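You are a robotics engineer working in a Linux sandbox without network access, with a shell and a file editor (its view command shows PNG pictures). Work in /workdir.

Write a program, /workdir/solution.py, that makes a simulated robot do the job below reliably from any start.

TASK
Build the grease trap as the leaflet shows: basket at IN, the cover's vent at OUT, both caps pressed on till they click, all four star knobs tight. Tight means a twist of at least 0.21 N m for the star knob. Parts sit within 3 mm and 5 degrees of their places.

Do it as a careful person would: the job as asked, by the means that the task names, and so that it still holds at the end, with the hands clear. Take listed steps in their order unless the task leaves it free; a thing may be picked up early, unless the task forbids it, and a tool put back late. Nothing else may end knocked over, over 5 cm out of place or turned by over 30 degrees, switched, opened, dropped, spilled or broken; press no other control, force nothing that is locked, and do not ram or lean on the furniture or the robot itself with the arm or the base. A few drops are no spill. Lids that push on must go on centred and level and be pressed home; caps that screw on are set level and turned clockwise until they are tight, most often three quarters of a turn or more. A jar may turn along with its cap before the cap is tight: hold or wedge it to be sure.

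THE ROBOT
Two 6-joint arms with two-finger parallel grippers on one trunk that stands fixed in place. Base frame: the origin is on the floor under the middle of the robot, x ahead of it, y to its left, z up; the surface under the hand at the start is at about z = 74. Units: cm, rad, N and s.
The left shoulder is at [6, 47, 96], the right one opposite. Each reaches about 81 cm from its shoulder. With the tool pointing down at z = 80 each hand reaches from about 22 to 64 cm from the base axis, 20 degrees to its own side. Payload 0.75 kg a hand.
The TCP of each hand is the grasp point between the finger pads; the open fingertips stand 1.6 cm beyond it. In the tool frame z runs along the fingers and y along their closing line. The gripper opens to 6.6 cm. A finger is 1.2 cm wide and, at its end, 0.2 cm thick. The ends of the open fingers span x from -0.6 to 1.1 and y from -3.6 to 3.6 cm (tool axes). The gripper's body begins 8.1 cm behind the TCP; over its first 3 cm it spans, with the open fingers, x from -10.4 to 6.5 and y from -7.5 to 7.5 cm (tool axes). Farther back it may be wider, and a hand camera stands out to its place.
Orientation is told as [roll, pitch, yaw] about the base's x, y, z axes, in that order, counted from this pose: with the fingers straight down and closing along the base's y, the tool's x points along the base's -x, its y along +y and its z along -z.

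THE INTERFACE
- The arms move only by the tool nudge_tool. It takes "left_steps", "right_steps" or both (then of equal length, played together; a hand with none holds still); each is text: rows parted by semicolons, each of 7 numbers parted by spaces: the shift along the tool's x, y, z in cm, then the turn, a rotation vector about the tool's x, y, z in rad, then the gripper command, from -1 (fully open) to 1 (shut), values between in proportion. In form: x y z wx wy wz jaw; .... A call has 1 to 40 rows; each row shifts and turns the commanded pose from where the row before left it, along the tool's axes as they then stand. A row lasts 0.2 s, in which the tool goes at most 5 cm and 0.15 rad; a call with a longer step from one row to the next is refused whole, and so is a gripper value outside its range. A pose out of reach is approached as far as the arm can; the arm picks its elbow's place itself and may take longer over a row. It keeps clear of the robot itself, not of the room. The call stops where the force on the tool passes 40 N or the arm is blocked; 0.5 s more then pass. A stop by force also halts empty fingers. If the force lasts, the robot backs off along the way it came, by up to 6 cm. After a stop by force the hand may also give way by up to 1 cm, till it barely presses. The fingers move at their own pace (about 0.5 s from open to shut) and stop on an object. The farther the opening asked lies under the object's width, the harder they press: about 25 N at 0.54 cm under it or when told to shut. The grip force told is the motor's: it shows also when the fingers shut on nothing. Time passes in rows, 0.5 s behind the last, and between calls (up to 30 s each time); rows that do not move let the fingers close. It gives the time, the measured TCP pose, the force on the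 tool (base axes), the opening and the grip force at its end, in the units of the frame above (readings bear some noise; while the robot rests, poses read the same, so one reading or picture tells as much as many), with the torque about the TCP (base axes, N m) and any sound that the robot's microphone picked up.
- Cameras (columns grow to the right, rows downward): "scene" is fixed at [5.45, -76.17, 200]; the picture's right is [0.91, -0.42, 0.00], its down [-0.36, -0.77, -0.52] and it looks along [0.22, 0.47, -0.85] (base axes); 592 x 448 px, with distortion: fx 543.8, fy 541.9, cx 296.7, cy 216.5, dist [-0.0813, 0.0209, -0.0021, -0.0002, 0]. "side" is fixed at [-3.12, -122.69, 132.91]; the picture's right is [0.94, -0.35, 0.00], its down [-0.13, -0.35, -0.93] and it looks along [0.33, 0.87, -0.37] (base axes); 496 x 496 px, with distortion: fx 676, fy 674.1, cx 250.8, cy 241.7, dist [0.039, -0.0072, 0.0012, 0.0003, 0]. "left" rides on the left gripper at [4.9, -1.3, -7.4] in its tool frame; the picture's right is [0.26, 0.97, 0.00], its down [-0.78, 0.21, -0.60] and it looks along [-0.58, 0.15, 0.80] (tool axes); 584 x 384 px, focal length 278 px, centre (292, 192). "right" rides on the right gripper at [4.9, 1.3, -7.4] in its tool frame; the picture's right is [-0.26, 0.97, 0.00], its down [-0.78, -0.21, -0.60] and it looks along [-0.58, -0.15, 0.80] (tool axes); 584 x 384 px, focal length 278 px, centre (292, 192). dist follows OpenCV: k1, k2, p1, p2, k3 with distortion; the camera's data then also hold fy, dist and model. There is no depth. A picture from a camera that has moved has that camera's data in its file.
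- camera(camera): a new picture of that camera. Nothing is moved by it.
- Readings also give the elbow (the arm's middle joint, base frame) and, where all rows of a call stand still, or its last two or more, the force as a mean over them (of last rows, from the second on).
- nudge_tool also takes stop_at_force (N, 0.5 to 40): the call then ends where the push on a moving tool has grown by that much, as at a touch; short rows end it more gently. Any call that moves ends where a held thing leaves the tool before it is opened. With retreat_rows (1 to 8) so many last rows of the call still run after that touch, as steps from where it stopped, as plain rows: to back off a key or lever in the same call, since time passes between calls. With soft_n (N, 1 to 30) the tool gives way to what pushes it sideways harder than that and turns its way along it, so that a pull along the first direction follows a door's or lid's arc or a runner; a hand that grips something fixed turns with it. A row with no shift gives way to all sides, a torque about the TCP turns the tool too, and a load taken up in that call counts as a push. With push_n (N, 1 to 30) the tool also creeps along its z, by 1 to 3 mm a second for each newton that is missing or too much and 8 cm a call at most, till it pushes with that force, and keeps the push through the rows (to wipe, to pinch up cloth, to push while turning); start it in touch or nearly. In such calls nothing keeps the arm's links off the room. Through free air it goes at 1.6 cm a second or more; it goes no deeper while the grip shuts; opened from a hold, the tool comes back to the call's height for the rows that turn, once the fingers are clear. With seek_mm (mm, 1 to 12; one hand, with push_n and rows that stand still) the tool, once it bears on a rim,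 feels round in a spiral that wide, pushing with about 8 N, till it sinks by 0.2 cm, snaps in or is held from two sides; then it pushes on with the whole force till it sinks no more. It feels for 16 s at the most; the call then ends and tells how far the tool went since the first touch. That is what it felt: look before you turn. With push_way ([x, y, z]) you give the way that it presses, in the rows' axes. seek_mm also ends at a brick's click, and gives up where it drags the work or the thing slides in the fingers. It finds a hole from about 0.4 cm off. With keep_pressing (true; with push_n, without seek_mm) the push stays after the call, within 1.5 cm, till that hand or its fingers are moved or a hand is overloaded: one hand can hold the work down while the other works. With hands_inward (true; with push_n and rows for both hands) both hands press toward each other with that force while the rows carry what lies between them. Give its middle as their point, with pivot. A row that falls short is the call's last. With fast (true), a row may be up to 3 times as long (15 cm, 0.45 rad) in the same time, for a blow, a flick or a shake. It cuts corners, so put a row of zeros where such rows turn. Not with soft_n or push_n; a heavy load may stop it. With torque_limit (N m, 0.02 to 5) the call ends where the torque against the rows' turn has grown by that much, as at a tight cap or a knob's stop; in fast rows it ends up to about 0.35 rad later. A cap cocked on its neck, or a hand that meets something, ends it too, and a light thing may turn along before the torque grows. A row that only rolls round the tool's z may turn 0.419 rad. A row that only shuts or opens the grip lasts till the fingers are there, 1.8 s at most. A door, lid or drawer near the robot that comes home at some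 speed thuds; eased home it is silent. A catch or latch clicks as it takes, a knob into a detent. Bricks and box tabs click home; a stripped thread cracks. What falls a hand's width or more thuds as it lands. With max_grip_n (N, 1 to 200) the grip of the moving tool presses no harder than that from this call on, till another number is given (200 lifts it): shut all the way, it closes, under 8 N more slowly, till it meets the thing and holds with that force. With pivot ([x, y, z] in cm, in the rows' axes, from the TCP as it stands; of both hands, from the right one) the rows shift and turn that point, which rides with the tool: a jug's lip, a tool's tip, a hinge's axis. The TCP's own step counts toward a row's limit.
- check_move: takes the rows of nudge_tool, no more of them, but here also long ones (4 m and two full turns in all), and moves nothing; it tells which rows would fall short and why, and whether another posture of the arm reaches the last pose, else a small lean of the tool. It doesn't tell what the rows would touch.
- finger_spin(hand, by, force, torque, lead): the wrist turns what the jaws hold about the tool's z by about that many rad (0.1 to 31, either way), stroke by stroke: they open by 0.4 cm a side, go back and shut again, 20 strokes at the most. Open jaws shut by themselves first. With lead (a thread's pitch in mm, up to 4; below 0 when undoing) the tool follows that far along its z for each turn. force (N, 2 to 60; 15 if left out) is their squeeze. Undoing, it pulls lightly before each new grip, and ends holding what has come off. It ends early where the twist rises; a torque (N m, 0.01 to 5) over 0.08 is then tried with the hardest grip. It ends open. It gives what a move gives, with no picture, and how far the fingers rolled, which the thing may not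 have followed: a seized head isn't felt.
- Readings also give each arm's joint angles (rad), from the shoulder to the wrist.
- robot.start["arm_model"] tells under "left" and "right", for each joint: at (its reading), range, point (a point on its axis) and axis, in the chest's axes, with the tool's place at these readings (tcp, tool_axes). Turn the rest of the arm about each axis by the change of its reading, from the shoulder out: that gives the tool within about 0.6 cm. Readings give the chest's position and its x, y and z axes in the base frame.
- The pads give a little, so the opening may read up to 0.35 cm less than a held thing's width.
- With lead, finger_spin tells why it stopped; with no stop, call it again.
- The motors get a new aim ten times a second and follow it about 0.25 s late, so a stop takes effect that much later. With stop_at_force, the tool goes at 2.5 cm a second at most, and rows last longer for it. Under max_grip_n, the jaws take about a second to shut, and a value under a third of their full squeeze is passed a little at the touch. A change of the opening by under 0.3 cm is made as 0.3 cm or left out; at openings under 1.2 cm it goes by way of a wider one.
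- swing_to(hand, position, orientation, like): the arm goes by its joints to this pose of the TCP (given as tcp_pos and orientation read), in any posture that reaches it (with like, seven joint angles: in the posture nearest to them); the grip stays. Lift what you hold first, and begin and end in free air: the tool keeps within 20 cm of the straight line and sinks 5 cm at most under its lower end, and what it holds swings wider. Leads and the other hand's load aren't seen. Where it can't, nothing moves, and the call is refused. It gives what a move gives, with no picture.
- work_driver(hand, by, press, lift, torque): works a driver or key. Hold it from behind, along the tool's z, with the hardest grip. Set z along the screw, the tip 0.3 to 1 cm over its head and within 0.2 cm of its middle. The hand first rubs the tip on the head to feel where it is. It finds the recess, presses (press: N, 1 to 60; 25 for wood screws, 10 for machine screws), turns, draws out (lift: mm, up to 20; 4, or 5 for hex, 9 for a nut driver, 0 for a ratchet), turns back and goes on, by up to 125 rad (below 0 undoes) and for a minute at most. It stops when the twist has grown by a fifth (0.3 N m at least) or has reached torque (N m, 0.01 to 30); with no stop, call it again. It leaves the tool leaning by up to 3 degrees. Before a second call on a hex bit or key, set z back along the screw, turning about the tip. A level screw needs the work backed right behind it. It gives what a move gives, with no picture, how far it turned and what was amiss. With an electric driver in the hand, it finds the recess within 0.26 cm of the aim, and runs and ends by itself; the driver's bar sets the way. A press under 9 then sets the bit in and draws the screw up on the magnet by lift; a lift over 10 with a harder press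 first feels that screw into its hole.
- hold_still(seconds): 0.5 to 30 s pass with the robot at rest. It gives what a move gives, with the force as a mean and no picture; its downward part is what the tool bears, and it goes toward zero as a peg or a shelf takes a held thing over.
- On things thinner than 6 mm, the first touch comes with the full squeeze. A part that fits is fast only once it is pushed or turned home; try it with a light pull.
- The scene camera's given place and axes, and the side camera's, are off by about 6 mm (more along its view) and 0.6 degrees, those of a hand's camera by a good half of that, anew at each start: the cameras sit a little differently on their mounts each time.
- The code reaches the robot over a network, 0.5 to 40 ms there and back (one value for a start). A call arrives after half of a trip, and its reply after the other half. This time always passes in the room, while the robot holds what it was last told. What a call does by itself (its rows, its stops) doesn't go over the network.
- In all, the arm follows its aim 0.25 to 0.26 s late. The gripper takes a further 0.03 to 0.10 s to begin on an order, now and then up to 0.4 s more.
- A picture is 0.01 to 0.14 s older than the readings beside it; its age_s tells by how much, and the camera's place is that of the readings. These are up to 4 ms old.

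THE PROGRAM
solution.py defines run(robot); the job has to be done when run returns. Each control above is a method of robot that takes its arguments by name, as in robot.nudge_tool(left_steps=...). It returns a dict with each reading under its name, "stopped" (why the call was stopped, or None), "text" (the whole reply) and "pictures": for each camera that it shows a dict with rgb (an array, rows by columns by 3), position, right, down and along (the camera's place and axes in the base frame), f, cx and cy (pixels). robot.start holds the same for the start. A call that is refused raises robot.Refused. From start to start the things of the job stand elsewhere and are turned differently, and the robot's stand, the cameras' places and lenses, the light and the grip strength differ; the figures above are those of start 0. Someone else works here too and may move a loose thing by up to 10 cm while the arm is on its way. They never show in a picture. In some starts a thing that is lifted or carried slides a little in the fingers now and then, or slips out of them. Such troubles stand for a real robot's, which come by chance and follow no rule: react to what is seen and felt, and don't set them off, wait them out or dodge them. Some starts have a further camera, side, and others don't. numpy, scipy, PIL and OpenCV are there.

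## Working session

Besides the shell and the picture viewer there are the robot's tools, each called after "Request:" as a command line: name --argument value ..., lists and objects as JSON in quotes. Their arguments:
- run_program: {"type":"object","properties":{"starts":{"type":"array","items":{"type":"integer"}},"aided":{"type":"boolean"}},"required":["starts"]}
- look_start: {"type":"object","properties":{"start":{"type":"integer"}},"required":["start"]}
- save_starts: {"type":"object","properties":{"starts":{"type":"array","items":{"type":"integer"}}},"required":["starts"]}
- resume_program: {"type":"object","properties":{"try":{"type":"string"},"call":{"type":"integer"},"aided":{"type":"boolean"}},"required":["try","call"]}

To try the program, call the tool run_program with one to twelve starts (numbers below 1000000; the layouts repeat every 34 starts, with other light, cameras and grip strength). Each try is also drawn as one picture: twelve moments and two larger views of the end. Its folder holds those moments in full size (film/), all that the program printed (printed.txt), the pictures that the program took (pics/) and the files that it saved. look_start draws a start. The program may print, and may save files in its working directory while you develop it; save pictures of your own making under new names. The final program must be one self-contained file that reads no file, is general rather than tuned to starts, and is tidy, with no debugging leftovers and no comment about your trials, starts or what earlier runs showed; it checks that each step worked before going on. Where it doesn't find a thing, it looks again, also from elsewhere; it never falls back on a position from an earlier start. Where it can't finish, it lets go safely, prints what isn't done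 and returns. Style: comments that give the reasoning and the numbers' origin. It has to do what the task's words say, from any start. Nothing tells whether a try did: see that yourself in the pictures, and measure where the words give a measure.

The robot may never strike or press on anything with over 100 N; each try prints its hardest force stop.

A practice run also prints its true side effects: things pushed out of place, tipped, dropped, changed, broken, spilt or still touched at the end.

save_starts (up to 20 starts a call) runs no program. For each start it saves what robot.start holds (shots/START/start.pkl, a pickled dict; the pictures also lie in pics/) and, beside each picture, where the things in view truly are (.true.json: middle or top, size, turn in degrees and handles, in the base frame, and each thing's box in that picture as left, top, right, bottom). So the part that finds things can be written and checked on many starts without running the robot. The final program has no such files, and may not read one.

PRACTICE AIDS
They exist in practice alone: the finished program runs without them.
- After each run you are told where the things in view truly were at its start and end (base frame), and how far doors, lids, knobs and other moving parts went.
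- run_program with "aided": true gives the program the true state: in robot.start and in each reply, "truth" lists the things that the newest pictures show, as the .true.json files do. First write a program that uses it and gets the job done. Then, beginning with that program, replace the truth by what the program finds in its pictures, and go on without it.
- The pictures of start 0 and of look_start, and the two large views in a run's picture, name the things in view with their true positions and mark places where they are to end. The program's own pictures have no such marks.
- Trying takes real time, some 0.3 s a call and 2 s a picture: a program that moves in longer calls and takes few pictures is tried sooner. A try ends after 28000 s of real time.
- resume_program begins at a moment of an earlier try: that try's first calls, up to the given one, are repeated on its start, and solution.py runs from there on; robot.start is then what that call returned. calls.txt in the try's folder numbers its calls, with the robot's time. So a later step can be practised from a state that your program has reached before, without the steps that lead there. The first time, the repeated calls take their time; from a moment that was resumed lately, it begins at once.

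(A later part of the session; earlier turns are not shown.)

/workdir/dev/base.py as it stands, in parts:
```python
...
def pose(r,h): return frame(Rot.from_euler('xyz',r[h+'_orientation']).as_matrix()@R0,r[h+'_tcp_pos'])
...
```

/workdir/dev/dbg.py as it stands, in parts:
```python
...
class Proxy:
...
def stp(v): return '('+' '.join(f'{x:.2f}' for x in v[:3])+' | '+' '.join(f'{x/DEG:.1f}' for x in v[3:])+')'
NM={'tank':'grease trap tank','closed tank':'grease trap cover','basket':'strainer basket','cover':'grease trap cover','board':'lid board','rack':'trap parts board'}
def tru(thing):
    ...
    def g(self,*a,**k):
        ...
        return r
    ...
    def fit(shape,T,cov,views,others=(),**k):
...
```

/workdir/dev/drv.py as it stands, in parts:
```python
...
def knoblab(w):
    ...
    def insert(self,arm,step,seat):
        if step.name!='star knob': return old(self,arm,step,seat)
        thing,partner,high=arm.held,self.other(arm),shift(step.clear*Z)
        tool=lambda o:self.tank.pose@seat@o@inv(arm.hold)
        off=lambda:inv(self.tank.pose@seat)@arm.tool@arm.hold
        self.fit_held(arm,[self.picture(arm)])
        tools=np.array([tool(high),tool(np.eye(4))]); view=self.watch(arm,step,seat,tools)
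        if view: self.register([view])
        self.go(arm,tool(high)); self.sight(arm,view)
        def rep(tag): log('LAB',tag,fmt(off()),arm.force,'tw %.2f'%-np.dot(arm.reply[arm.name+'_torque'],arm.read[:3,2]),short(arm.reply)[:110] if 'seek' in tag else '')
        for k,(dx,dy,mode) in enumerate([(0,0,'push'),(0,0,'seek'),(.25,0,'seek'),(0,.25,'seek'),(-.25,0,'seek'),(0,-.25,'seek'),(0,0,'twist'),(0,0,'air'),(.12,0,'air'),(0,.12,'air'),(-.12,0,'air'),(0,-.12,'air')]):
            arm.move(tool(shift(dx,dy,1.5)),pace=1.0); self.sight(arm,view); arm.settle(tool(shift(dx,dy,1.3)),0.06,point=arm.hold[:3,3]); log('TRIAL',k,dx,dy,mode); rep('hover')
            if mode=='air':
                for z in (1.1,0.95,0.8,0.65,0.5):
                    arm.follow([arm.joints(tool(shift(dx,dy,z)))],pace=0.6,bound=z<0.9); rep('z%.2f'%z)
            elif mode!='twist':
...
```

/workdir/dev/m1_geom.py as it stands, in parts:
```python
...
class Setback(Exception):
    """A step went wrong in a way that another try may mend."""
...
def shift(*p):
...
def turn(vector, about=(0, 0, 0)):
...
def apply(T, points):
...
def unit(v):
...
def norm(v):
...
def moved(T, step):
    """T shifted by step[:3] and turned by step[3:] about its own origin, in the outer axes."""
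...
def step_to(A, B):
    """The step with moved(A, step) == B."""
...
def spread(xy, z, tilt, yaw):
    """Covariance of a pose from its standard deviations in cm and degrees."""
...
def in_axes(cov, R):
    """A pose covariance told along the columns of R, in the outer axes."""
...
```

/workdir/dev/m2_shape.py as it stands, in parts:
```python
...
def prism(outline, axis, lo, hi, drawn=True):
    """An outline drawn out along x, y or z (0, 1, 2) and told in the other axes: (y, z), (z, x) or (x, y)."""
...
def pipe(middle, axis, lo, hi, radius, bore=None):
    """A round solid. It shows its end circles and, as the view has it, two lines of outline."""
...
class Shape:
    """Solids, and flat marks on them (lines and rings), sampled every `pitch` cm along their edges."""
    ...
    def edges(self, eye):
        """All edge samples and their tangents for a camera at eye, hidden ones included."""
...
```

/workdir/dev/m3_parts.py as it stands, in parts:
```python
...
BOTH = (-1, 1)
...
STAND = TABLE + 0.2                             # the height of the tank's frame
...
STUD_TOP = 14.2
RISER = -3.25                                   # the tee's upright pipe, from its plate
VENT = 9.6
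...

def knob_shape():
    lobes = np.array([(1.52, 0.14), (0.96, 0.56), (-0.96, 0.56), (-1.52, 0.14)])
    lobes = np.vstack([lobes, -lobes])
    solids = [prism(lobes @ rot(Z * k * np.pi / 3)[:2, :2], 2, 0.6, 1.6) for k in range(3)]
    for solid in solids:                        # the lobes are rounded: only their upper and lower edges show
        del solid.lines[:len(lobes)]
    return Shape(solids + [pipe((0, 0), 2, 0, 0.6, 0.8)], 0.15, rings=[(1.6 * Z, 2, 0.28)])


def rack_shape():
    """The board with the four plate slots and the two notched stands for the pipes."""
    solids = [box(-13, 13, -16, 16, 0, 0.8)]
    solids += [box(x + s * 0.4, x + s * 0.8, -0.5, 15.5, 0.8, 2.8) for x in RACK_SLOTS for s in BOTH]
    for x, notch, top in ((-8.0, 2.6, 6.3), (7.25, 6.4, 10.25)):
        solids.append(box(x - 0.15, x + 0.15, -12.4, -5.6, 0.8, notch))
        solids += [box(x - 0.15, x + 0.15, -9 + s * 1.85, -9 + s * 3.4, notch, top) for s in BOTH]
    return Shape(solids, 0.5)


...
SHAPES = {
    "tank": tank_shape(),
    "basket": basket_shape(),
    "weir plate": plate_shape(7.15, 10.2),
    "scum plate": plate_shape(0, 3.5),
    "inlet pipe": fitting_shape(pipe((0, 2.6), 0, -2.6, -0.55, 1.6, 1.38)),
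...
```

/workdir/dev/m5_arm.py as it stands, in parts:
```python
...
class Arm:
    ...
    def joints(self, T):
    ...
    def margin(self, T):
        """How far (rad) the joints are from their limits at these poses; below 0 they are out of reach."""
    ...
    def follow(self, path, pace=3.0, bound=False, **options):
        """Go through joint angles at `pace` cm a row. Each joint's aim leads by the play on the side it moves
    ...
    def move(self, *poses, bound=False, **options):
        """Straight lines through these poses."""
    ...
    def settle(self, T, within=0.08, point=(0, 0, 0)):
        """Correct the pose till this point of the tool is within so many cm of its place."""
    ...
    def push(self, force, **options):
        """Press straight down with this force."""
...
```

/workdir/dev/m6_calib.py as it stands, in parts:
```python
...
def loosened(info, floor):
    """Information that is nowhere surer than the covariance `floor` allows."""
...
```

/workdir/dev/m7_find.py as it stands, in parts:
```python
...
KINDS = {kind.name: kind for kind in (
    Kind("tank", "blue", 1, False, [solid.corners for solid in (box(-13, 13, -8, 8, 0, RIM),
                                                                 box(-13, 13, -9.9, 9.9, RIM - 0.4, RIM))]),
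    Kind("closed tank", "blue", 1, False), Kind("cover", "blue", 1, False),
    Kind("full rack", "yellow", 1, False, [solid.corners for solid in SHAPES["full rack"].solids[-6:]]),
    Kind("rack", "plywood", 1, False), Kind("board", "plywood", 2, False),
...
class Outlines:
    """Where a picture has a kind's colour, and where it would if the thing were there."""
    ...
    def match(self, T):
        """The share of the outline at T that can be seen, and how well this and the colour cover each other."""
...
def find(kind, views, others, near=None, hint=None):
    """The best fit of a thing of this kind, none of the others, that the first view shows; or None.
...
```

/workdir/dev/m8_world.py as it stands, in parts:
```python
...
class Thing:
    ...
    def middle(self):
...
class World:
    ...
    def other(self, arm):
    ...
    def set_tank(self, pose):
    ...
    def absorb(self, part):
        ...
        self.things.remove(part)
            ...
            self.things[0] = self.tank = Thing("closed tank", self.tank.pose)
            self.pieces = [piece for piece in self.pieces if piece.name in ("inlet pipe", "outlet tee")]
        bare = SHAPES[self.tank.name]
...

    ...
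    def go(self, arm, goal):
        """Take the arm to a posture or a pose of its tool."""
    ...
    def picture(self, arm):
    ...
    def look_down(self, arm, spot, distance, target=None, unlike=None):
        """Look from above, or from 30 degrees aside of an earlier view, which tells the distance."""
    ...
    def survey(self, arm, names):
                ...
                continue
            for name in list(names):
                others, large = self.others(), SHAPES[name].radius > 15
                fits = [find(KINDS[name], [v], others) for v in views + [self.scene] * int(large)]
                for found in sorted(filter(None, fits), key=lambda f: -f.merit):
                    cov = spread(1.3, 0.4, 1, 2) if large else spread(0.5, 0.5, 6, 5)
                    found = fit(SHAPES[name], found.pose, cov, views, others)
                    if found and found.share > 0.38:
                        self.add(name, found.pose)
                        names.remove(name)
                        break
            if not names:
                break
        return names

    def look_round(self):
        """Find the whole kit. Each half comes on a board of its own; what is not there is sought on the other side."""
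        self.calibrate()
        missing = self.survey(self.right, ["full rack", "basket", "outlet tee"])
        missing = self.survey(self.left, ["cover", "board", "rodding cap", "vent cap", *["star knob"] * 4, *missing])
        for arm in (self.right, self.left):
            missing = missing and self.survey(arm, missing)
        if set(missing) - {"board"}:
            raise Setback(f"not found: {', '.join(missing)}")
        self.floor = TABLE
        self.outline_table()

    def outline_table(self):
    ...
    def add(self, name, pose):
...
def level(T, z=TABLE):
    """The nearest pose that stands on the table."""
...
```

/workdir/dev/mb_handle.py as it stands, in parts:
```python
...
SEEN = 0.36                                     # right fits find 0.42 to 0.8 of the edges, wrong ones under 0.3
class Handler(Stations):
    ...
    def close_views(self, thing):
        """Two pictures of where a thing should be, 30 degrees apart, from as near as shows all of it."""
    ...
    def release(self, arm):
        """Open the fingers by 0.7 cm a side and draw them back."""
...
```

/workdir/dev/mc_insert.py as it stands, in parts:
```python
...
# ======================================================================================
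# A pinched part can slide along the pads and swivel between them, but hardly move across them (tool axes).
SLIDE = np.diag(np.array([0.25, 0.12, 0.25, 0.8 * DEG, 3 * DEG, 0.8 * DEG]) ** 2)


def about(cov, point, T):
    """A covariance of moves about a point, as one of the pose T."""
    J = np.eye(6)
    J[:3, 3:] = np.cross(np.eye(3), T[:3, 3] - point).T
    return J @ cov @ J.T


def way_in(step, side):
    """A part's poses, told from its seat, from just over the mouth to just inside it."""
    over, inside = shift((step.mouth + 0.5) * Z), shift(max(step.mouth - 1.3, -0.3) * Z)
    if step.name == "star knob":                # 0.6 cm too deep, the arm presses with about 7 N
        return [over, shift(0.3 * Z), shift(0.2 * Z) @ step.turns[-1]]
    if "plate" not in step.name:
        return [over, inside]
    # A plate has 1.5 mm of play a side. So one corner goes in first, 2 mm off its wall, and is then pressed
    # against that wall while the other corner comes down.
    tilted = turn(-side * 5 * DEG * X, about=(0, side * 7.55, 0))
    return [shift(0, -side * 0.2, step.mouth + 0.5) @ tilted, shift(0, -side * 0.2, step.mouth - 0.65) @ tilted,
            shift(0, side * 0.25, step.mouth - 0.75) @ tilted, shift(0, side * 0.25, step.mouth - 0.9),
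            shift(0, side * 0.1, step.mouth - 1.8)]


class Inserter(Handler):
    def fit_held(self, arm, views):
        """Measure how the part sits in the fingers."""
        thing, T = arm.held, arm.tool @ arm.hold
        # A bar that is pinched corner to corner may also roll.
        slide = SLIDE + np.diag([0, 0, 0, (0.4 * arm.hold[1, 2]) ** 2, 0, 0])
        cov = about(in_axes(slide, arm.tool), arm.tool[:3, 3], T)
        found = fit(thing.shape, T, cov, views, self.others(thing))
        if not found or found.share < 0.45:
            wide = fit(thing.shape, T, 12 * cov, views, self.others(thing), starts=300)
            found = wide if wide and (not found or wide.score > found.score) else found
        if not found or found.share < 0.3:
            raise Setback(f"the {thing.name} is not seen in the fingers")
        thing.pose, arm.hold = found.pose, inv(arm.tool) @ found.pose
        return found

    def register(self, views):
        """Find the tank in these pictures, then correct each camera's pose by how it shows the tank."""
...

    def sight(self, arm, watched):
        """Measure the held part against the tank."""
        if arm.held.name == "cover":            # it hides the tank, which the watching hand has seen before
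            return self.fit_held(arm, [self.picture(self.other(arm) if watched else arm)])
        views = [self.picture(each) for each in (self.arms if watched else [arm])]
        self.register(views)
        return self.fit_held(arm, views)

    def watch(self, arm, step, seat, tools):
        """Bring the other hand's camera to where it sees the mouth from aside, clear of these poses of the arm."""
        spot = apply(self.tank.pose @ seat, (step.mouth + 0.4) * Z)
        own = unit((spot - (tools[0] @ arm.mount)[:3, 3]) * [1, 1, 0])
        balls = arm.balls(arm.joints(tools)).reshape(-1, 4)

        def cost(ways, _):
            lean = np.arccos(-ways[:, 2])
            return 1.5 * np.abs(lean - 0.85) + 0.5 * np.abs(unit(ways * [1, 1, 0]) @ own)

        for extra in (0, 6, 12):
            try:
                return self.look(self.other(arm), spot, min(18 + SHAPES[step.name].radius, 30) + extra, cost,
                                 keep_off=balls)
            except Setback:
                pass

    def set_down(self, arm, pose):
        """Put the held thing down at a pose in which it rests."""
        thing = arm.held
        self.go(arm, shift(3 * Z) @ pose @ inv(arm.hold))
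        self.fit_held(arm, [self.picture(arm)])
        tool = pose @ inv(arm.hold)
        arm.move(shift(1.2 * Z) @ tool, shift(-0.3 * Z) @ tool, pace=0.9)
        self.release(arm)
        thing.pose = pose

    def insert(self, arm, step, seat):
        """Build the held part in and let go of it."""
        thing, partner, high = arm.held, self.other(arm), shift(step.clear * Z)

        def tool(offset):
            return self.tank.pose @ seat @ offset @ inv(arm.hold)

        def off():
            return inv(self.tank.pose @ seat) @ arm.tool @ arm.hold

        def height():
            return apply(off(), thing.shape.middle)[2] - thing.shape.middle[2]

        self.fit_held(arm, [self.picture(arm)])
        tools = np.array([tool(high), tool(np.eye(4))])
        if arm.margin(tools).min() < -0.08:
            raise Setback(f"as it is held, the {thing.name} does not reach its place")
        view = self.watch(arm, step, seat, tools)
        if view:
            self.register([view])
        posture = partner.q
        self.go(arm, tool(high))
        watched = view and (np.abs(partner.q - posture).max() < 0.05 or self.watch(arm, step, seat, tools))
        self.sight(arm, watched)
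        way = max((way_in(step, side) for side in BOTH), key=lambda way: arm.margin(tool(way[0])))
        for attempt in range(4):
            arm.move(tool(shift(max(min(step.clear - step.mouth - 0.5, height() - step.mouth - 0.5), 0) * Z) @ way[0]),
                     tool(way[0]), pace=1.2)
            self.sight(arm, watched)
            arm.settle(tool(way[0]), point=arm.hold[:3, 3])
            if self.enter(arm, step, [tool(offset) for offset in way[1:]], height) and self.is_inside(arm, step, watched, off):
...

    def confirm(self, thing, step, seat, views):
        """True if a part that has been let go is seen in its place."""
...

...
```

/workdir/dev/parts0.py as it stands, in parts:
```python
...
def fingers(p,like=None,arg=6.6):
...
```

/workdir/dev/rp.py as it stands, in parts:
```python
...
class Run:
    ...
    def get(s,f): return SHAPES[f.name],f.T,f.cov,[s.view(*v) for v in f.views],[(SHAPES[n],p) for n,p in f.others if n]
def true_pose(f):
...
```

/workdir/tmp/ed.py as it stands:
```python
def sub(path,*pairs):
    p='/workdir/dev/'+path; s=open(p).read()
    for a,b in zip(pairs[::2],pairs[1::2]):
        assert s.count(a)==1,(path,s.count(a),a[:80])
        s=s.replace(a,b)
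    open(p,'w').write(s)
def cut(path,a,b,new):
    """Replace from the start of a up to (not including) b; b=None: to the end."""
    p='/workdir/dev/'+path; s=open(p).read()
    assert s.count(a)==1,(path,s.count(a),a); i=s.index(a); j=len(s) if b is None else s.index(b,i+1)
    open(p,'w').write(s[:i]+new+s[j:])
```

View /workdir/tmp/a.png

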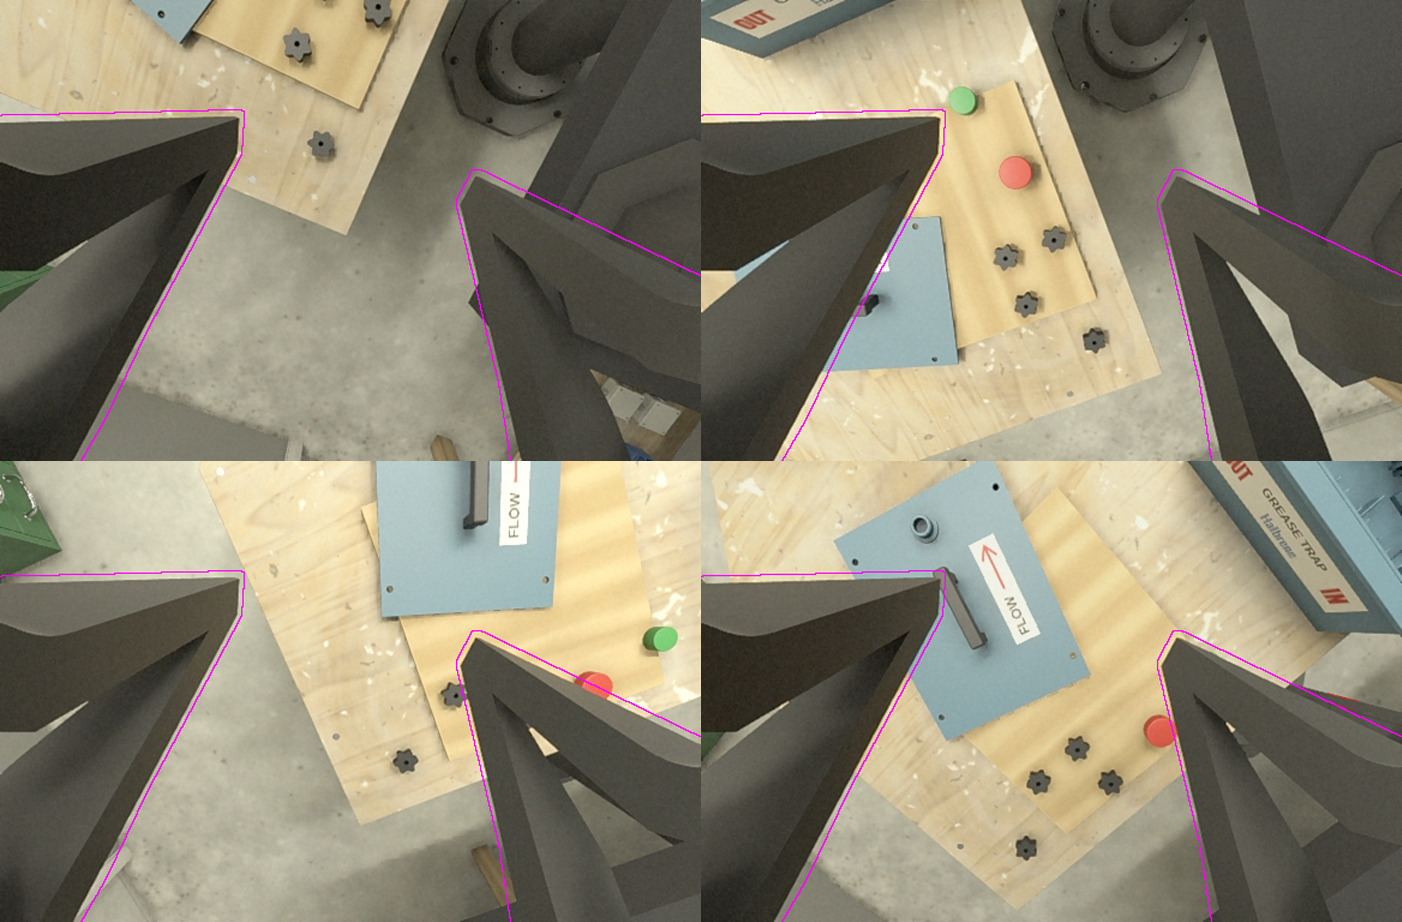

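```bash
cd /workdir; export OMP_NUM_THREADS=1; cat > tmp/t31.py <<'E'
import sys; sys.path.insert(0,'dev')
from rp import *
def carried(point,T):
    J=np.eye(6); J[:3,3:]=np.cross(np.eye(3),T[:3,3]-point).T; return J
FL=spread(0.04,0.04,0.1,0.1)
def fuse(ps,P,pc,ts,T,own,obs,others,use_obs_part=True):
    part=fit(ps,P,pc,[own],others+[(ts,T)])
    if not part or part.share<0.45:
        wide=fit(ps,P,12*pc,[own],others+[(ts,T)],starts=300); part=wide if wide and (not part or wide.score>part.score) else part
    P=part.pose
    state,cov=np.zeros(18),block_diag(part.cov+FL,spread(0.4,0.1,0.3,1.2),spread(0.2,0.2,0.3,0.3))
    I,O=np.eye(6),np.zeros((6,6)); sh=[part.share]
    for view,shape,base,J,oth in [(obs,ts,T,np.c_[O,I,carried(P[:3,3],T)],(ps,P)),(own,ts,T,np.c_[O,I,O],(ps,P)),(obs,ps,P,np.c_[I,O,I],(ts,T))][:3 if use_obs_part else 2]:
        exp=moved(base,J@state); f=fit(shape,exp,J@cov@J.T+FL,[view],others+[oth]); sh.append(f.share if f else 0)
        if f and f.share>SEEN:
            info=loosened(f.info,FL); cov=np.linalg.inv(np.linalg.inv(cov)+J.T@info@J); state=state+cov@J.T@info@step_to(exp,f.pose)
    return moved(P,state[:6]),moved(T,state[6:12]),sh
res={}
for run in sys.argv[1:]:
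    R=Run(run); prev=None
    for i,f in enumerate(R.fits):
        if f.by=='fit_held' and len(f.views)==1: prev=f
        if not(f.by=='fit_held' and len(f.views)==2 and 'starts' not in f.k): continue
        reg=[g for g in R.fits[:i] if g.by=='register' and g.n==f.n and len(g.views)==2][-1]
        ts,T,_,views,oth=R.get(reg); ps,P,pc,_,others=R.get(f)
        others=[o for o in others if o[0] is not ts]
        own,obs=sorted(views,key=lambda v:norm(v.pose[:3,3]-apply(P,ps.middle+ps.half*Z)))
        old=[g for g in R.fits[i:i+2] if g.by=='fit_held' and g.n==f.n]; old=max(old,key=lambda g:g.res[1] if g.res else 0)
        closed=ts.half[2]>8
        tt=[t for t in f.truth if t['name']==('grease trap tank')][0]; pt=true_pose(f)
        rel=np.subtract(pt['centre'],tt['centre'])
        def err(P,T):
            e=apply(P,ps.middle)-apply(T,[0,0,7.05])-rel; return T[:3,:3].T@e
        a=fuse(ps,P,pc,ts,T,own,obs,others); b=fuse(ps,P,pc,ts,T,own,obs,others,False)
        E=[err(old.res[0],reg.res[0]),err(*a[:2]),err(*b[:2])]
        res.setdefault(f.name,[]).append(E)
        if max(norm(e[:2]) for e in E)>0.24: print(run[4:],f.n,f.name,*E,np.round(a[2],2),round(old.res[1],2),flush=True)
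for k,v in res.items():
    v=np.array(v); print(k,len(v),'mean',*v.mean(0),'sd',*v.std(0))
E
timeout 570 python tmp/t31.py 029_start0 029_start1 029_start12 029_start16
```

```text
start0 162 weir plate [-0.09  0.1  -0.17] [-0.04  0.07 -0.07] [-0.05  0.26  0.07] [0.7  0.68 0.45 0.7 ] 0.67
start0 187 scum plate [-0.18  0.01 -0.16] [-0.1  -0.02 -0.06] [-0.15 -0.24  0.03] [0.83 0.62 0.46 0.64] 0.58
start0 287 inlet pipe [-0.16 -0.39 -0.1 ] [-0.06  0.05  0.09] [-0.11  0.08  0.16] [0.72 0.53 0.45 0.6 ] 0.4
start0 290 inlet pipe [-0.13 -0.3  -0.18] [-0.02  0.16  0.05] [-0.08  0.18  0.11] [0.7  0.54 0.44 0.62] 0.41
start1 560 star knob [-0.11 -0.14  0.02] [-0.15 -0.08  0.05] [-0.22 -0.11  0.15] [0.63 0.46 0.54 0.46] 0.49
start1 632 star knob [-0.1  -0.11 -0.03] [-0.14 -0.05  0.01] [-0.22 -0.1   0.12] [0.65 0.48 0.57 0.37] 0.46
start12 446 star knob [-0.18  0.04 -0.18] [-0.46 -0.03  0.07] [-0.46 -0.03  0.07] [0.64 0.6  0.67 0.12] 0.54
start12 449 star knob [-0.02 -0.07 -0.19] [-0.15  0.02 -0.04] [-0.31 -0.01  0.06] [0.64 0.62 0.7  0.64] 0.58
start12 458 star knob [-0.08 -0.02 -0.17] [-0.42  0.02  0.12] [-0.42  0.02  0.12] [0.65 0.63 0.69 0.12] 0.56
start12 466 star knob [-0.11 -0.03 -0.1 ] [-0.43  0.02  0.14] [-0.43  0.02  0.14] [0.63 0.62 0.68 0.2 ] 0.56
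start12 561 star knob [-0.06  0.1  -0.04] [-0.11  0.02  0.1 ] [-0.26  0.02  0.24] [0.67 0.61 0.65 0.67] 0.51
start12 746 star knob [ 0.03  0.1  -0.06] [0.07 0.2  0.02] [0.18 0.25 0.13] [0.71 0.52 0.5  0.65] 0.54
start12 749 star knob [ 0.01  0.03 -0.06] [0.09 0.16 0.06] [0.19 0.19 0.17] [0.71 0.52 0.52 0.49] 0.54
start16 250 scum plate [ 0.08 -0.03 -0.19] [ 0.07  0.05 -0.09] [0.07 0.43 0.28] [0.79 0.47 0.59 0.6 ] 0.62
start16 262 scum plate [ 0.08 -0.05 -0.14] [ 0.05 -0.02 -0.08] [0.08 0.35 0.54] [0.79 0.48 0.59 0.62] 0.64
start16 295 inlet pipe [0.14 0.05 0.06] [ 0.21  0.09 -0.1 ] [ 0.23  0.19 -0.15] [0.81 0.56 0.52 0.48] 0.48
start16 468 star knob [-0.04  0.03 -0.05] [-0.17  0.09  0.13] [-0.29  0.18  0.29] [0.64 0.63 0.49 0.55] 0.49
start16 471 star knob [-0.13  0.08 -0.11] [-0.21  0.14  0.05] [-0.31  0.21  0.19] [0.61 0.62 0.5  0.58] 0.52
start16 480 star knob [-0.05  0.1  -0.04] [-0.15  0.18  0.1 ] [-0.24  0.25  0.23] [0.65 0.61 0.5  0.63] 0.53
start16 489 star knob [-0.04  0.09 -0.09] [-0.15  0.15  0.03] [-0.25  0.22  0.17] [0.63 0.62 0.5  0.56] 0.53
start16 498 star knob [-0.08  0.05 -0.06] [-0.2   0.11  0.08] [-0.3   0.19  0.23] [0.66 0.63 0.5  0.61] 0.56
start16 516 star knob [-0.09  0.12 -0.03] [-0.19  0.17  0.13] [-0.31  0.25  0.29] [0.62 0.61 0.52 0.63] 0.55
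start16 519 star knob [-0.11  0.06 -0.09] [-0.18  0.13  0.04] [-0.28  0.2   0.17] [0.66 0.62 0.55 0.61] 0.55
start16 528 star knob [-0.16  0.17 -0.11] [-0.21  0.18  0.03] [-0.3   0.25  0.16] [0.67 0.61 0.53 0.61] 0.56
start16 536 star knob [-0.08  0.16 -0.11] [-0.12  0.2   0.04] [-0.21  0.26  0.16] [0.65 0.6  0.56 0.57] 0.52
start16 542 star knob [-0.1   0.11 -0.08] [-0.17  0.15  0.05] [-0.26  0.21  0.18] [0.64 0.6  0.55 0.57] 0.53
start16 577 star knob [ 0.13 -0.04  0.06] [-0.62  0.31  0.36] [-0.62  0.31  0.36] [0.16 0.59 0.44 0.35] 0.19
basket 12 mean [ 0.04  0.07 -0.04] [ 0.06  0.09 -0.12] [ 0.04  0.12 -0.16] sd [0.07 0.05 0.05] [0.1  0.04 0.03] [0.07 0.05 0.03]
weir plate 28 mean [ 0.    0.02 -0.09] [ 0.02  0.02 -0.11] [ 0.01 -0.02 -0.07] sd [0.06 0.06 0.11] [0.05 0.04 0.08] [0.05 0.1  0.11]
scum plate 26 mean [ 0.03 -0.   -0.15] [ 0.04  0.   -0.13] [ 0.    0.05 -0.14] sd [0.07 0.06 0.09] [0.05 0.07 0.1 ] [0.06 0.14 0.18]
inlet pipe 8 mean [ 0.05 -0.08 -0.01] [ 0.08  0.05 -0.02] [ 0.08  0.08 -0.01] sd [0.12 0.16 0.09] [0.09 0.06 0.06] [0.12 0.08 0.1 ]
outlet tee 8 mean [ 0.01 -0.03 -0.03] [ 0.02 -0.03 -0.04] [ 0.02 -0.03 -0.04] sd [0.04 0.05 0.06] [0.04 0.04 0.04] [0.04 0.02 0.05]
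rodding cap 6 mean [-0.04 -0.03 -0.06] [-0.03 -0.03 -0.07] [-0.03 -0.02 -0.07] sd [0.04 0.07 0.05] [0.04 0.07 0.05] [0.04 0.08 0.06]
star knob 44 mean [-0.07  0.   -0.03] [-0.12  0.02  0.08] [-0.16  0.03  0.15] sd [0.06 0.08 0.08] [0.14 0.11 0.07] [0.17 0.14 0.07]
```

```bash
cd /workdir; export OMP_NUM_THREADS=1; cat > tmp/t32.py <<'E'
import sys; sys.path.insert(0,'dev')
from rp import *
def knob(tip=1.52,tw=0.14,val=1.111,hole=0.28,bot=0.6,boss=0.8,top=1.6,mid=None):
    lobes=[(tip,tw),(val*0.866,val*0.5),(-val*0.866,val*0.5),(-tip,tw)]
    lobes=np.array(lobes); lobes=np.vstack([lobes,-lobes])
    solids=[prism(lobes@rot(Z*k*np.pi/3)[:2,:2],2,bot,top) for k in range(3)]
    for s in solids: del s.lines[:len(lobes)]
    return Shape(solids+[pipe((0,0),2,0,bot,boss)],0.15,rings=[(top*Z,2,hole)])
data=[]
for run in ['029_start1','029_start12','029_start16','030_start16','030_start29']:
    R=Run(run); n=0
    for i,f in enumerate(R.fits):
        if not(f.by=='fit_held' and len(f.views)==2 and 'starts' not in f.k and f.name=='star knob' and f.res[1]>0.4): continue
        n+=1
        if n%3: continue
        ps,P,pc,views,others=R.get(f)
        own,obs=sorted(views,key=lambda v:norm(v.pose[:3,3]-P[:3,3]))
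        data.append((run,f.res[0],own,obs))
print(len(data))
def ev(**k):
    s=knob(**k); out=[]
    for run,P,own,obs in data:
        a=fit(s,P,spread(0.3,0.3,2,2),[own],starts=16,keep=1); b=fit(s,a.pose,spread(0.2,0.2,2,2),[own,obs],starts=16,keep=2)
        ray=unit(P[:3,3]-own.pose[:3,3]); out.append((a.share,b.share,(apply(a.pose,s.middle)-apply(P,s.middle))@ray,(apply(b.pose,s.middle)-apply(P,s.middle))@ray))
    out=np.array(out); print(k,np.round(out.mean(0),3).tolist(),np.round(out.std(0),3).tolist(),flush=True)
if __name__=='__main__':
    for k in eval(sys.argv[1]): ev(**k)
E
timeout 570 python tmp/t32.py "[{},dict(tip=1.55,val=1.135,hole=.29),dict(tip=1.57,val=1.15,hole=.3),dict(tip=1.55,val=1.135,hole=.31),dict(tip=1.55,val=1.11,hole=.3),dict(tip=1.52,val=1.135,hole=.3),dict(tip=1.52,tw=.2,val=1.135,hole=.3),dict(tip=1.55,val=1.135,hole=.3,bot=.7),dict(tip=1.55,val=1.135,hole=.3,bot=.5)]"
```

```text
20
{} [0.586, 0.502, -0.149, -0.019] [0.066, 0.047, 0.109, 0.034]
{'tip': 1.55, 'val': 1.135, 'hole': 0.29} [0.587, 0.555, -0.006, 0.038] [0.065, 0.067, 0.12, 0.043]
{'tip': 1.57, 'val': 1.15, 'hole': 0.3} [0.593, 0.558, 0.088, 0.072] [0.061, 0.086, 0.128, 0.077]
{'tip': 1.55, 'val': 1.135, 'hole': 0.31} [0.621, 0.579, -0.0, 0.042] [0.055, 0.064, 0.12, 0.046]
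{'tip': 1.55, 'val': 1.11, 'hole': 0.3} [0.649, 0.569, -0.08, 0.012] [0.064, 0.057, 0.114, 0.026]
{'tip': 1.52, 'val': 1.135, 'hole': 0.3} [0.563, 0.517, -0.075, 0.021] [0.061, 0.052, 0.116, 0.024]
{'tip': 1.52, 'tw': 0.2, 'val': 1.135, 'hole': 0.3} [0.592, 0.548, 0.073, 0.06] [0.054, 0.081, 0.121, 0.058]
{'tip': 1.55, 'val': 1.135, 'hole': 0.3, 'bot': 0.7} [0.559, 0.499, -0.077, -0.013] [0.042, 0.052, 0.143, 0.078]
{'tip': 1.55, 'val': 1.135, 'hole': 0.3, 'bot': 0.5} [0.614, 0.579, 0.117, 0.067] [0.073, 0.092, 0.07, 0.08]
```

```bash
cd /workdir; export OMP_NUM_THREADS=1; cat > tmp/t33.py <<'E'
import sys; sys.argv=sys.argv[:1]
exec(open('tmp/t32.py').read().split("def ev(")[0])
def knob2(tip,t2x,t2y,val,hole,bot,boss,top=1.6):
    half=[(tip,0.05),(t2x,t2y),(val*0.866,val*0.5)]
    lobes=np.array(half+[(-x,y) for x,y in half[::-1]]); lobes=np.vstack([lobes,-lobes])
    solids=[prism(lobes@rot(Z*k*np.pi/3)[:2,:2],2,bot,top) for k in range(3)]
    for s in solids: del s.lines[:len(lobes)]
    return Shape(solids+[pipe((0,0),2,0,bot,boss)],0.15,rings=[(top*Z,2,hole)])
poses=[d[1] for d in data]
def ev(p,full=False):
    s=knob2(**p); out=[]
    for k,(run,P,own,obs) in enumerate(data):
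        b=fit(s,poses[k],spread(0.15,0.15,2,2),[own,obs],starts=0)
        a=fit(s,b.pose,spread(0.3,0.3,2,2),[own],starts=0)
        if full: poses[k]=b.pose
        ray=unit(P[:3,3]-own.pose[:3,3]); out.append((a.share,b.share,(apply(a.pose,s.middle)-apply(b.pose,s.middle))@ray))
    out=np.array(out)
    if full: print({k:round(v,3) for k,v in p.items()},np.round(out.mean(0),3).tolist(),np.round(out.std(0),3).tolist(),flush=True)
    return out[:,:2].mean()
p=dict(tip=1.56,t2x=1.42,t2y=0.25,val=1.11,hole=0.31,bot=0.52,boss=0.8)
best=ev(p,True); best=ev(p,True)
for d in (0.03,0.02,0.012):
    for k in p:
        for sg in (1,-1):
            imp=False
            while True:
                q=dict(p); q[k]+=sg*d*(2 if k in('bot','boss') else 1)
                try: v=ev(q)
                except Exception: break
                if v<=best+2e-4: break
                p,best,imp=q,v,True
            if imp: break
    ev(p,True); best=ev(p)
E
timeout 570 python tmp/t33.py
```

```text
20
{'tip': 1.56, 't2x': 1.42, 't2y': 0.25, 'val': 1.11, 'hole': 0.31, 'bot': 0.52, 'boss': 0.8} [0.751, 0.686, 0.003] [0.06, 0.071, 0.043]
{'tip': 1.56, 't2x': 1.42, 't2y': 0.25, 'val': 1.11, 'hole': 0.31, 'bot': 0.52, 'boss': 0.8} [0.75, 0.686, 0.002] [0.061, 0.068, 0.042]
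{'tip': 1.56, 't2x': 1.45, 't2y': 0.25, 'val': 1.08, 'hole': 0.31, 'bot': 0.52, 'boss': 0.68} [0.792, 0.725, -0.003] [0.077, 0.078, 0.043]
{'tip': 1.56, 't2x': 1.43, 't2y': 0.25, 'val': 1.08, 'hole': 0.31, 'bot': 0.52, 'boss': 0.68} [0.799, 0.724, -0.033] [0.073, 0.07, 0.049]
{'tip': 1.56, 't2x': 1.43, 't2y': 0.25, 'val': 1.092, 'hole': 0.31, 'bot': 0.52, 'boss': 0.68} [0.798, 0.728, -0.017] [0.072, 0.075, 0.046]
```

```bash
cd /workdir; export OMP_NUM_THREADS=1; python - <<'E'
import sys; sys.path.insert(0,'tmp')
from ed import *
cut('m3_parts.py','def knob_shape():','def rack_shape():','''def knob_shape():
    lobes = np.array([(1.56, 0.05), (1.43, 0.25), (0.95, 0.55), (-0.95, 0.55), (-1.43, 0.25), (-1.56, 0.05)])
    lobes = np.vstack([lobes, -lobes])
    solids = [prism(lobes @ rot(Z * k * np.pi / 3)[:2, :2], 2, 0.52, 1.6) for k in range(3)]
    for solid in solids:                        # the lobes are rounded: only their upper and lower edges show
        del solid.lines[:len(lobes)]
    return Shape(solids + [pipe((0, 0), 2, 0, 0.52, 0.7)], 0.15, rings=[(1.6 * Z, 2, 0.31)])


''')
cut('mc_insert.py','# A pinched part can slide','    def register(self, views):','''# A pinched part can slide along the pads and swivel between them, but hardly move across them (tool axes).
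SLIDE = np.diag(np.array([0.25, 0.12, 0.25, 0.8 * DEG, 3 * DEG, 0.8 * DEG]) ** 2)
# Larger slips are sought from these starting points, the smallest first.
SLIPS = [shift(0.6 * x, 0, 0.6 * z) @ turn(k * 8 * DEG * Y)
         for x, z, k in sorted(product(range(-4, 5), repeat=3), key=lambda slip: norm(np.multiply(slip, (1.4, 1, 1.2))))[:130]]
FIT_ERROR = spread(0.04, 0.04, 0.1, 0.1)        # no fit is better than the shapes are


def carried(point, T):
    """How a small step about a point moves the pose T."""
    J = np.eye(6)
    J[:3, 3:] = np.cross(np.eye(3), T[:3, 3] - point).T
    return J


def way_in(step, side):
    """A part's poses, told from its seat, from just over the mouth to just inside it."""
    over = shift((step.mouth + 0.5) * Z)
    if step.name in FITTINGS:                   # first the groove meets the wall, 0.6 cm deeper the web meets the notch
        return [over, shift((step.mouth - 0.8) * Z), shift((step.mouth - 1.8) * Z)]
    if "plate" not in step.name:
        return [over, shift(max(step.mouth - 1.3, -0.3) * Z)]
    # A plate has 1.5 mm of play a side. So one corner goes in first, 2 mm off its wall, and is then pressed
    # against that wall while the other corner comes down.
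    tilted = turn(-side * 5 * DEG * X, about=(0, side * 7.55, 0))
    return [shift(0, -side * 0.2, step.mouth + 0.5) @ tilted, shift(0, -side * 0.2, step.mouth - 0.65) @ tilted,
            shift(0, side * 0.25, step.mouth - 0.75) @ tilted, shift(0, side * 0.25, step.mouth - 0.9),
            shift(0, side * 0.1, step.mouth - 1.8)]


class Inserter(Handler):
    def fit_held(self, arm, view):
        """Measure how the part sits in the fingers. None if the picture does not show that."""
        thing, tool, others, best = arm.held, arm.tool, self.others(arm.held), None
        # A bar that is pinched corner to corner may also roll.
        slide = in_axes(SLIDE + np.diag([0, 0, 0, (0.4 * arm.hold[1, 2]) ** 2, 0, 0]), tool)
        for k, slip in enumerate(SLIPS):
            T = tool @ slip @ arm.hold
            J = carried(tool[:3, 3], T)
            found = fit(thing.shape, T, J @ slide @ J.T, [view], others, *((24, 1) if k else ()))
            if found and (best is None or found.score > best.score + (0.1 * abs(best.score) if k else 0)):
                best = found
            if best and best.share > 0.6:
                break
        if best and best.share > SEEN:
            thing.pose, arm.hold = best.pose, inv(tool) @ best.pose
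            return best

''')
cut('mc_insert.py','    def sight(self, arm, watched):','    def watch(self','''    def sight(self, arm, watched):
        """Measure the held part against the tank."""
        thing, tank, partner = arm.held, self.tank, self.other(arm)
        # The cover hides the tank, which the watching hand has seen before.
        own = self.picture(partner if watched and thing.name == "cover" else arm)
        held = self.fit_held(arm, own)
        if not held:
            raise Setback(f"the {thing.name} is not seen in the fingers")
        if thing.name == "cover":
            return
        # Unknown are steps of the part, of the tank, and of all that the other camera sees. Each fit narrows
        # them down, and so keeps the next one from settling on the wrong edges.
        poses = {thing: held.pose, tank: level(tank.pose, STAND)}
        steps = np.zeros(18)
        cov = block_diag(held.cov + FIT_ERROR, spread(0.4, 0.1, 0.3, 1.2), spread(0.2, 0.2, 0.3, 0.3))
        one, none = np.eye(6), np.zeros((6, 6))
        sightings, seen = [(own, tank, np.c_[none, one, none])], []
        if watched:
            aside = self.picture(partner)
            sightings = [(aside, tank, np.c_[none, one, carried(held.pose[:3, 3], poses[tank])]), *sightings,
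                         (aside, thing, np.c_[one, none, one])]
        for view, target, J in sightings:
            expected = moved(poses[target], J @ steps)
            found = fit(target.shape, expected, J @ cov @ J.T + FIT_ERROR, [view], self.others(target))
            if found and found.share > SEEN:
                sure = loosened(found.info, FIT_ERROR)
                cov = np.linalg.inv(np.linalg.inv(cov) + J.T @ sure @ J)
                steps = steps + cov @ J.T @ sure @ step_to(expected, found.pose)
                seen.append(target)
        if tank not in seen:
            raise Setback("the tank is no longer where it was")
        arm.hold = inv(arm.tool) @ moved(held.pose, steps[:6])
        self.set_tank(moved(poses[tank], steps[6:12]))

''')
cut('mc_insert.py','    def set_down(self','    def confirm(self','''    def set_down(self, arm, pose):
        """Put the held thing down at a pose in which it rests."""
        thing = arm.held
        self.go(arm, shift(3 * Z) @ pose @ inv(arm.hold))
        self.fit_held(arm, self.picture(arm))
        tool = pose @ inv(arm.hold)
        arm.move(shift(2.6 * Z) @ tool, shift(1.2 * Z) @ tool, pace=0.9)
        if arm.tool[2, 3] > tool[2, 3] + 1.75:  # it has missed its slot in the rack
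            arm.push(6, seek_mm=6)
        arm.move(shift(-0.3 * Z) @ tool, pace=0.9, bound=True)
        self.release(arm)
        thing.pose = pose

    def insert(self, arm, step, seat):
        """Build the held part in and let go of it."""
        thing, partner, high = arm.held, self.other(arm), shift(step.clear * Z)

        def tool(offset):
            return self.tank.pose @ seat @ offset @ inv(arm.hold)

        def off():
            return inv(self.tank.pose @ seat) @ arm.tool @ arm.hold

        def height():
            return apply(off(), thing.shape.middle)[2] - thing.shape.middle[2]

        if not self.fit_held(arm, self.picture(arm)):
            raise Setback(f"the {thing.name} is not seen in the fingers")
        tools = np.array([tool(high), tool(np.eye(4))])
        if arm.margin(tools).min() < -0.08:
            raise Setback(f"as it is held, the {thing.name} does not reach its place")
        view = self.watch(arm, step, seat, tools)
        if view:
            self.register([view])
        posture = partner.q
        self.go(arm, tool(shift(0.8 * Z) @ high))                   # it may have slipped lower on the way
        watched = view and (np.abs(partner.q - posture).max() < 0.05 or self.watch(arm, step, seat, tools))
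        self.sight(arm, watched)
        over, *way = max((way_in(step, side) for side in BOTH), key=lambda way: arm.margin(tool(way[0])))
        for _ in range(4):
            arm.move(tool(shift(max(min(step.clear, height()) - step.mouth - 0.5, 0) * Z) @ over), tool(over), pace=1.2)
            self.sight(arm, watched)
            arm.clicked = False
            if step.name == "star knob":
                if self.peck(arm, step, tool, off):
                    break
            else:
                arm.settle(tool(over), point=arm.hold[:3, 3])
                if self.enter(arm, step, way, tool, height) and self.is_inside(arm, step, way[-1][2, 3], watched, off):
                    break
            arm.move(shift((step.mouth + 0.8 - height()) * Z) @ arm.tool, pace=1.0)
        else:
            raise Setback(f"the {thing.name} does not go in")
        if step.mouth > 1.2:                    # caps and knobs are as far down as they go
            if height() > 1.0:
                arm.move(tool(shift(0.6 * Z)), pace=1.2, stop_at_force=25)
            if height() < 1.5:
                arm.move(tool(shift(-0.4 * Z)), pace=0.6, bound=True)
            if height() > 0.3:
                arm.push(10)
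            if height() > 0.5:
                raise Setback(f"the {thing.name} sticks {height():.1f} cm over its seat")
        self.release(arm)
        thing.clicked = arm.clicked
        views = [self.picture(each) for each in (self.arms if watched else [arm])]
        if not self.confirm(thing, step, seat, views) and not self.confirm(thing, step, seat, self.close_views(thing)):
            raise Setback(f"the {thing.name} is not seen in its place")

    def enter(self, arm, step, way, tool, height):
        """Go on into the mouth. True if the hand has got as low as it then should."""
        if step.name in (*FITTINGS, "cover"):
            for offset in way:
                arm.move(tool(offset), pace=0.6, bound=True)
                if height() > offset[2, 3] + 0.5:
                    arm.push(6, seek_mm=6)
                if height() > offset[2, 3] + 0.6:
                    return False
            return True
        arm.move(*(tool(offset) for offset in way), pace=0.6, bound=True)
        if step.name.endswith("cap"):
            if not arm.clicked:
                arm.push(30, **({"seek_mm": 4} if height() > step.mouth - 0.2 else {}))
            return arm.clicked or height() < step.mouth - 0.35
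        return height() < step.mouth - 0.7

    def peck(self, arm, step, tool, off):
        """Get a knob onto its stud and start the thread.

        Within about 1 mm of the stud's middle the knob sinks by 3.5 mm, but sight is only good to 1.5 mm, and
        the robot's own search slides off the stud's end. So the knob is dabbed on lightly, each time where
        the bore is now most likely to be. The first dab is aimed aside, to feel how high that end is."""
        spots = np.mgrid[-0.4:0.41:0.04, -0.4:0.41:0.04].reshape(2, -1).T
        chances = np.exp(-0.5 * (spots ** 2).sum(1) / 0.13 ** 2)
        aim, drift, top = np.array([0.4, 0.0]), np.zeros(2), None
        for k in range(14):
            up, over, down = (arm.joints(tool(shift(*(aim - drift), step.mouth + z))) for z in (1.2, 0.4, -0.45))
            # Every joint comes from the same side each time, so that its friction errs alike and can be allowed for.
            way = np.where(down > over, 1, -1)
            arm.follow([over - way * np.maximum(np.abs(over - up), 0.007)], pace=0.9, bound=k > 0)
            arm.follow([over, down], pace=0.5)
            *landed, height = off()[:3, 3]
            top = height if top is None else max(top, height)
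            if height < top - 0.22:
                arm.move(tool(shift(*(aim - drift), height - 0.3) @ step.turns[-1]), pace=0.7, bound=True)
                return True
            drift += (0.6 if k else 1) * np.clip(landed - aim, -0.3, 0.3)
            chances *= 1 - 0.9 * np.exp(-0.5 * ((spots - landed) ** 2).sum(1) / 0.09 ** 2)
            aim = spots[np.argmax(chances)]
        return False

    def is_inside(self, arm, step, low, watched, off):
        """A part that has caught on the rim slides or swivels in the fingers, and the hand does not feel that."""
        if step.mouth < 5:
            return True
        self.sight(arm, watched)
        corners = arm.held.shape.corners
        feet = corners[np.abs(corners[:, 2]) < 0.01]
        moves = apply(off(), feet) - feet
        return np.abs(moves[:, :2]).max() < (0.7 if step.name == "basket" else 0.4) and moves[:, 2].max() < max(
            low + 0.7, step.mouth - 0.6 - 0.6 * (step.name in FITTINGS))

''')
sub('m3_parts.py','RISER = -3.25 ','FITTINGS = ("inlet pipe", "outlet tee")\nRISER = -3.25 ')
sub('m8_world.py','if piece.name in ("inlet pipe", "outlet tee")]','if piece.name in FITTINGS]')
cut('m8_world.py','            for name in list(names):\n                others, large','    def look_round(self)','''            for name in list(names):
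                large = SHAPES[name].radius > 15
                fits = [find(KINDS[name], [v], self.others()) for v in views + [self.scene] * int(large)]
                for found in sorted(filter(None, fits), key=lambda f: -f.merit):
                    pose = self.verify(arm, KINDS[name], found.pose, views)
                    if pose is not None:
                        self.add(name, pose)
                        names.remove(name)
                        break
            if not names:
                break
        return names

    def verify(self, arm, kind, pose, views):
        """A thing's pose from all the views, or None. A small thing fits many a dark edge, so two have to show it."""
        others, large = self.others(), kind.shape.radius > 15
        for again in (False, True):
            if again:
                views.append(self.look_down(arm, apply(pose, kind.shape.middle), 36))
            found = fit(kind.shape, pose, spread(1.3, 0.4, 1, 2) if large else spread(0.5, 0.5, 6, 5), views, others)
            if not found or found.share < 0.38:
                return None
            if large or sum(min(Outlines(view, kind, others).match(found.pose)) > 0.35 for view in views) > 1:
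                return found.pose

''')
E
grep -n "is_inside" -A8 dev/mc_insert.py | tail -12
```

```text
172-                arm.move(tool(shift(0.6 * Z)), pace=1.2, stop_at_force=25)
173-            if height() < 1.5:
--
227:    def is_inside(self, arm, step, low, watched, off):
228-        """A part that has caught on the rim slides or swivels in the fingers, and the hand does not feel that."""
229-        if step.mouth < 5:
230-            return True
231-        self.sight(arm, watched)
232-        corners = arm.held.shape.corners
233-        feet = corners[np.abs(corners[:, 2]) < 0.01]
234-        moves = apply(off(), feet) - feet
235-        return np.abs(moves[:, :2]).max() < (0.7 if step.name == "basket" else 0.4) and moves[:, 2].max() < max(
```

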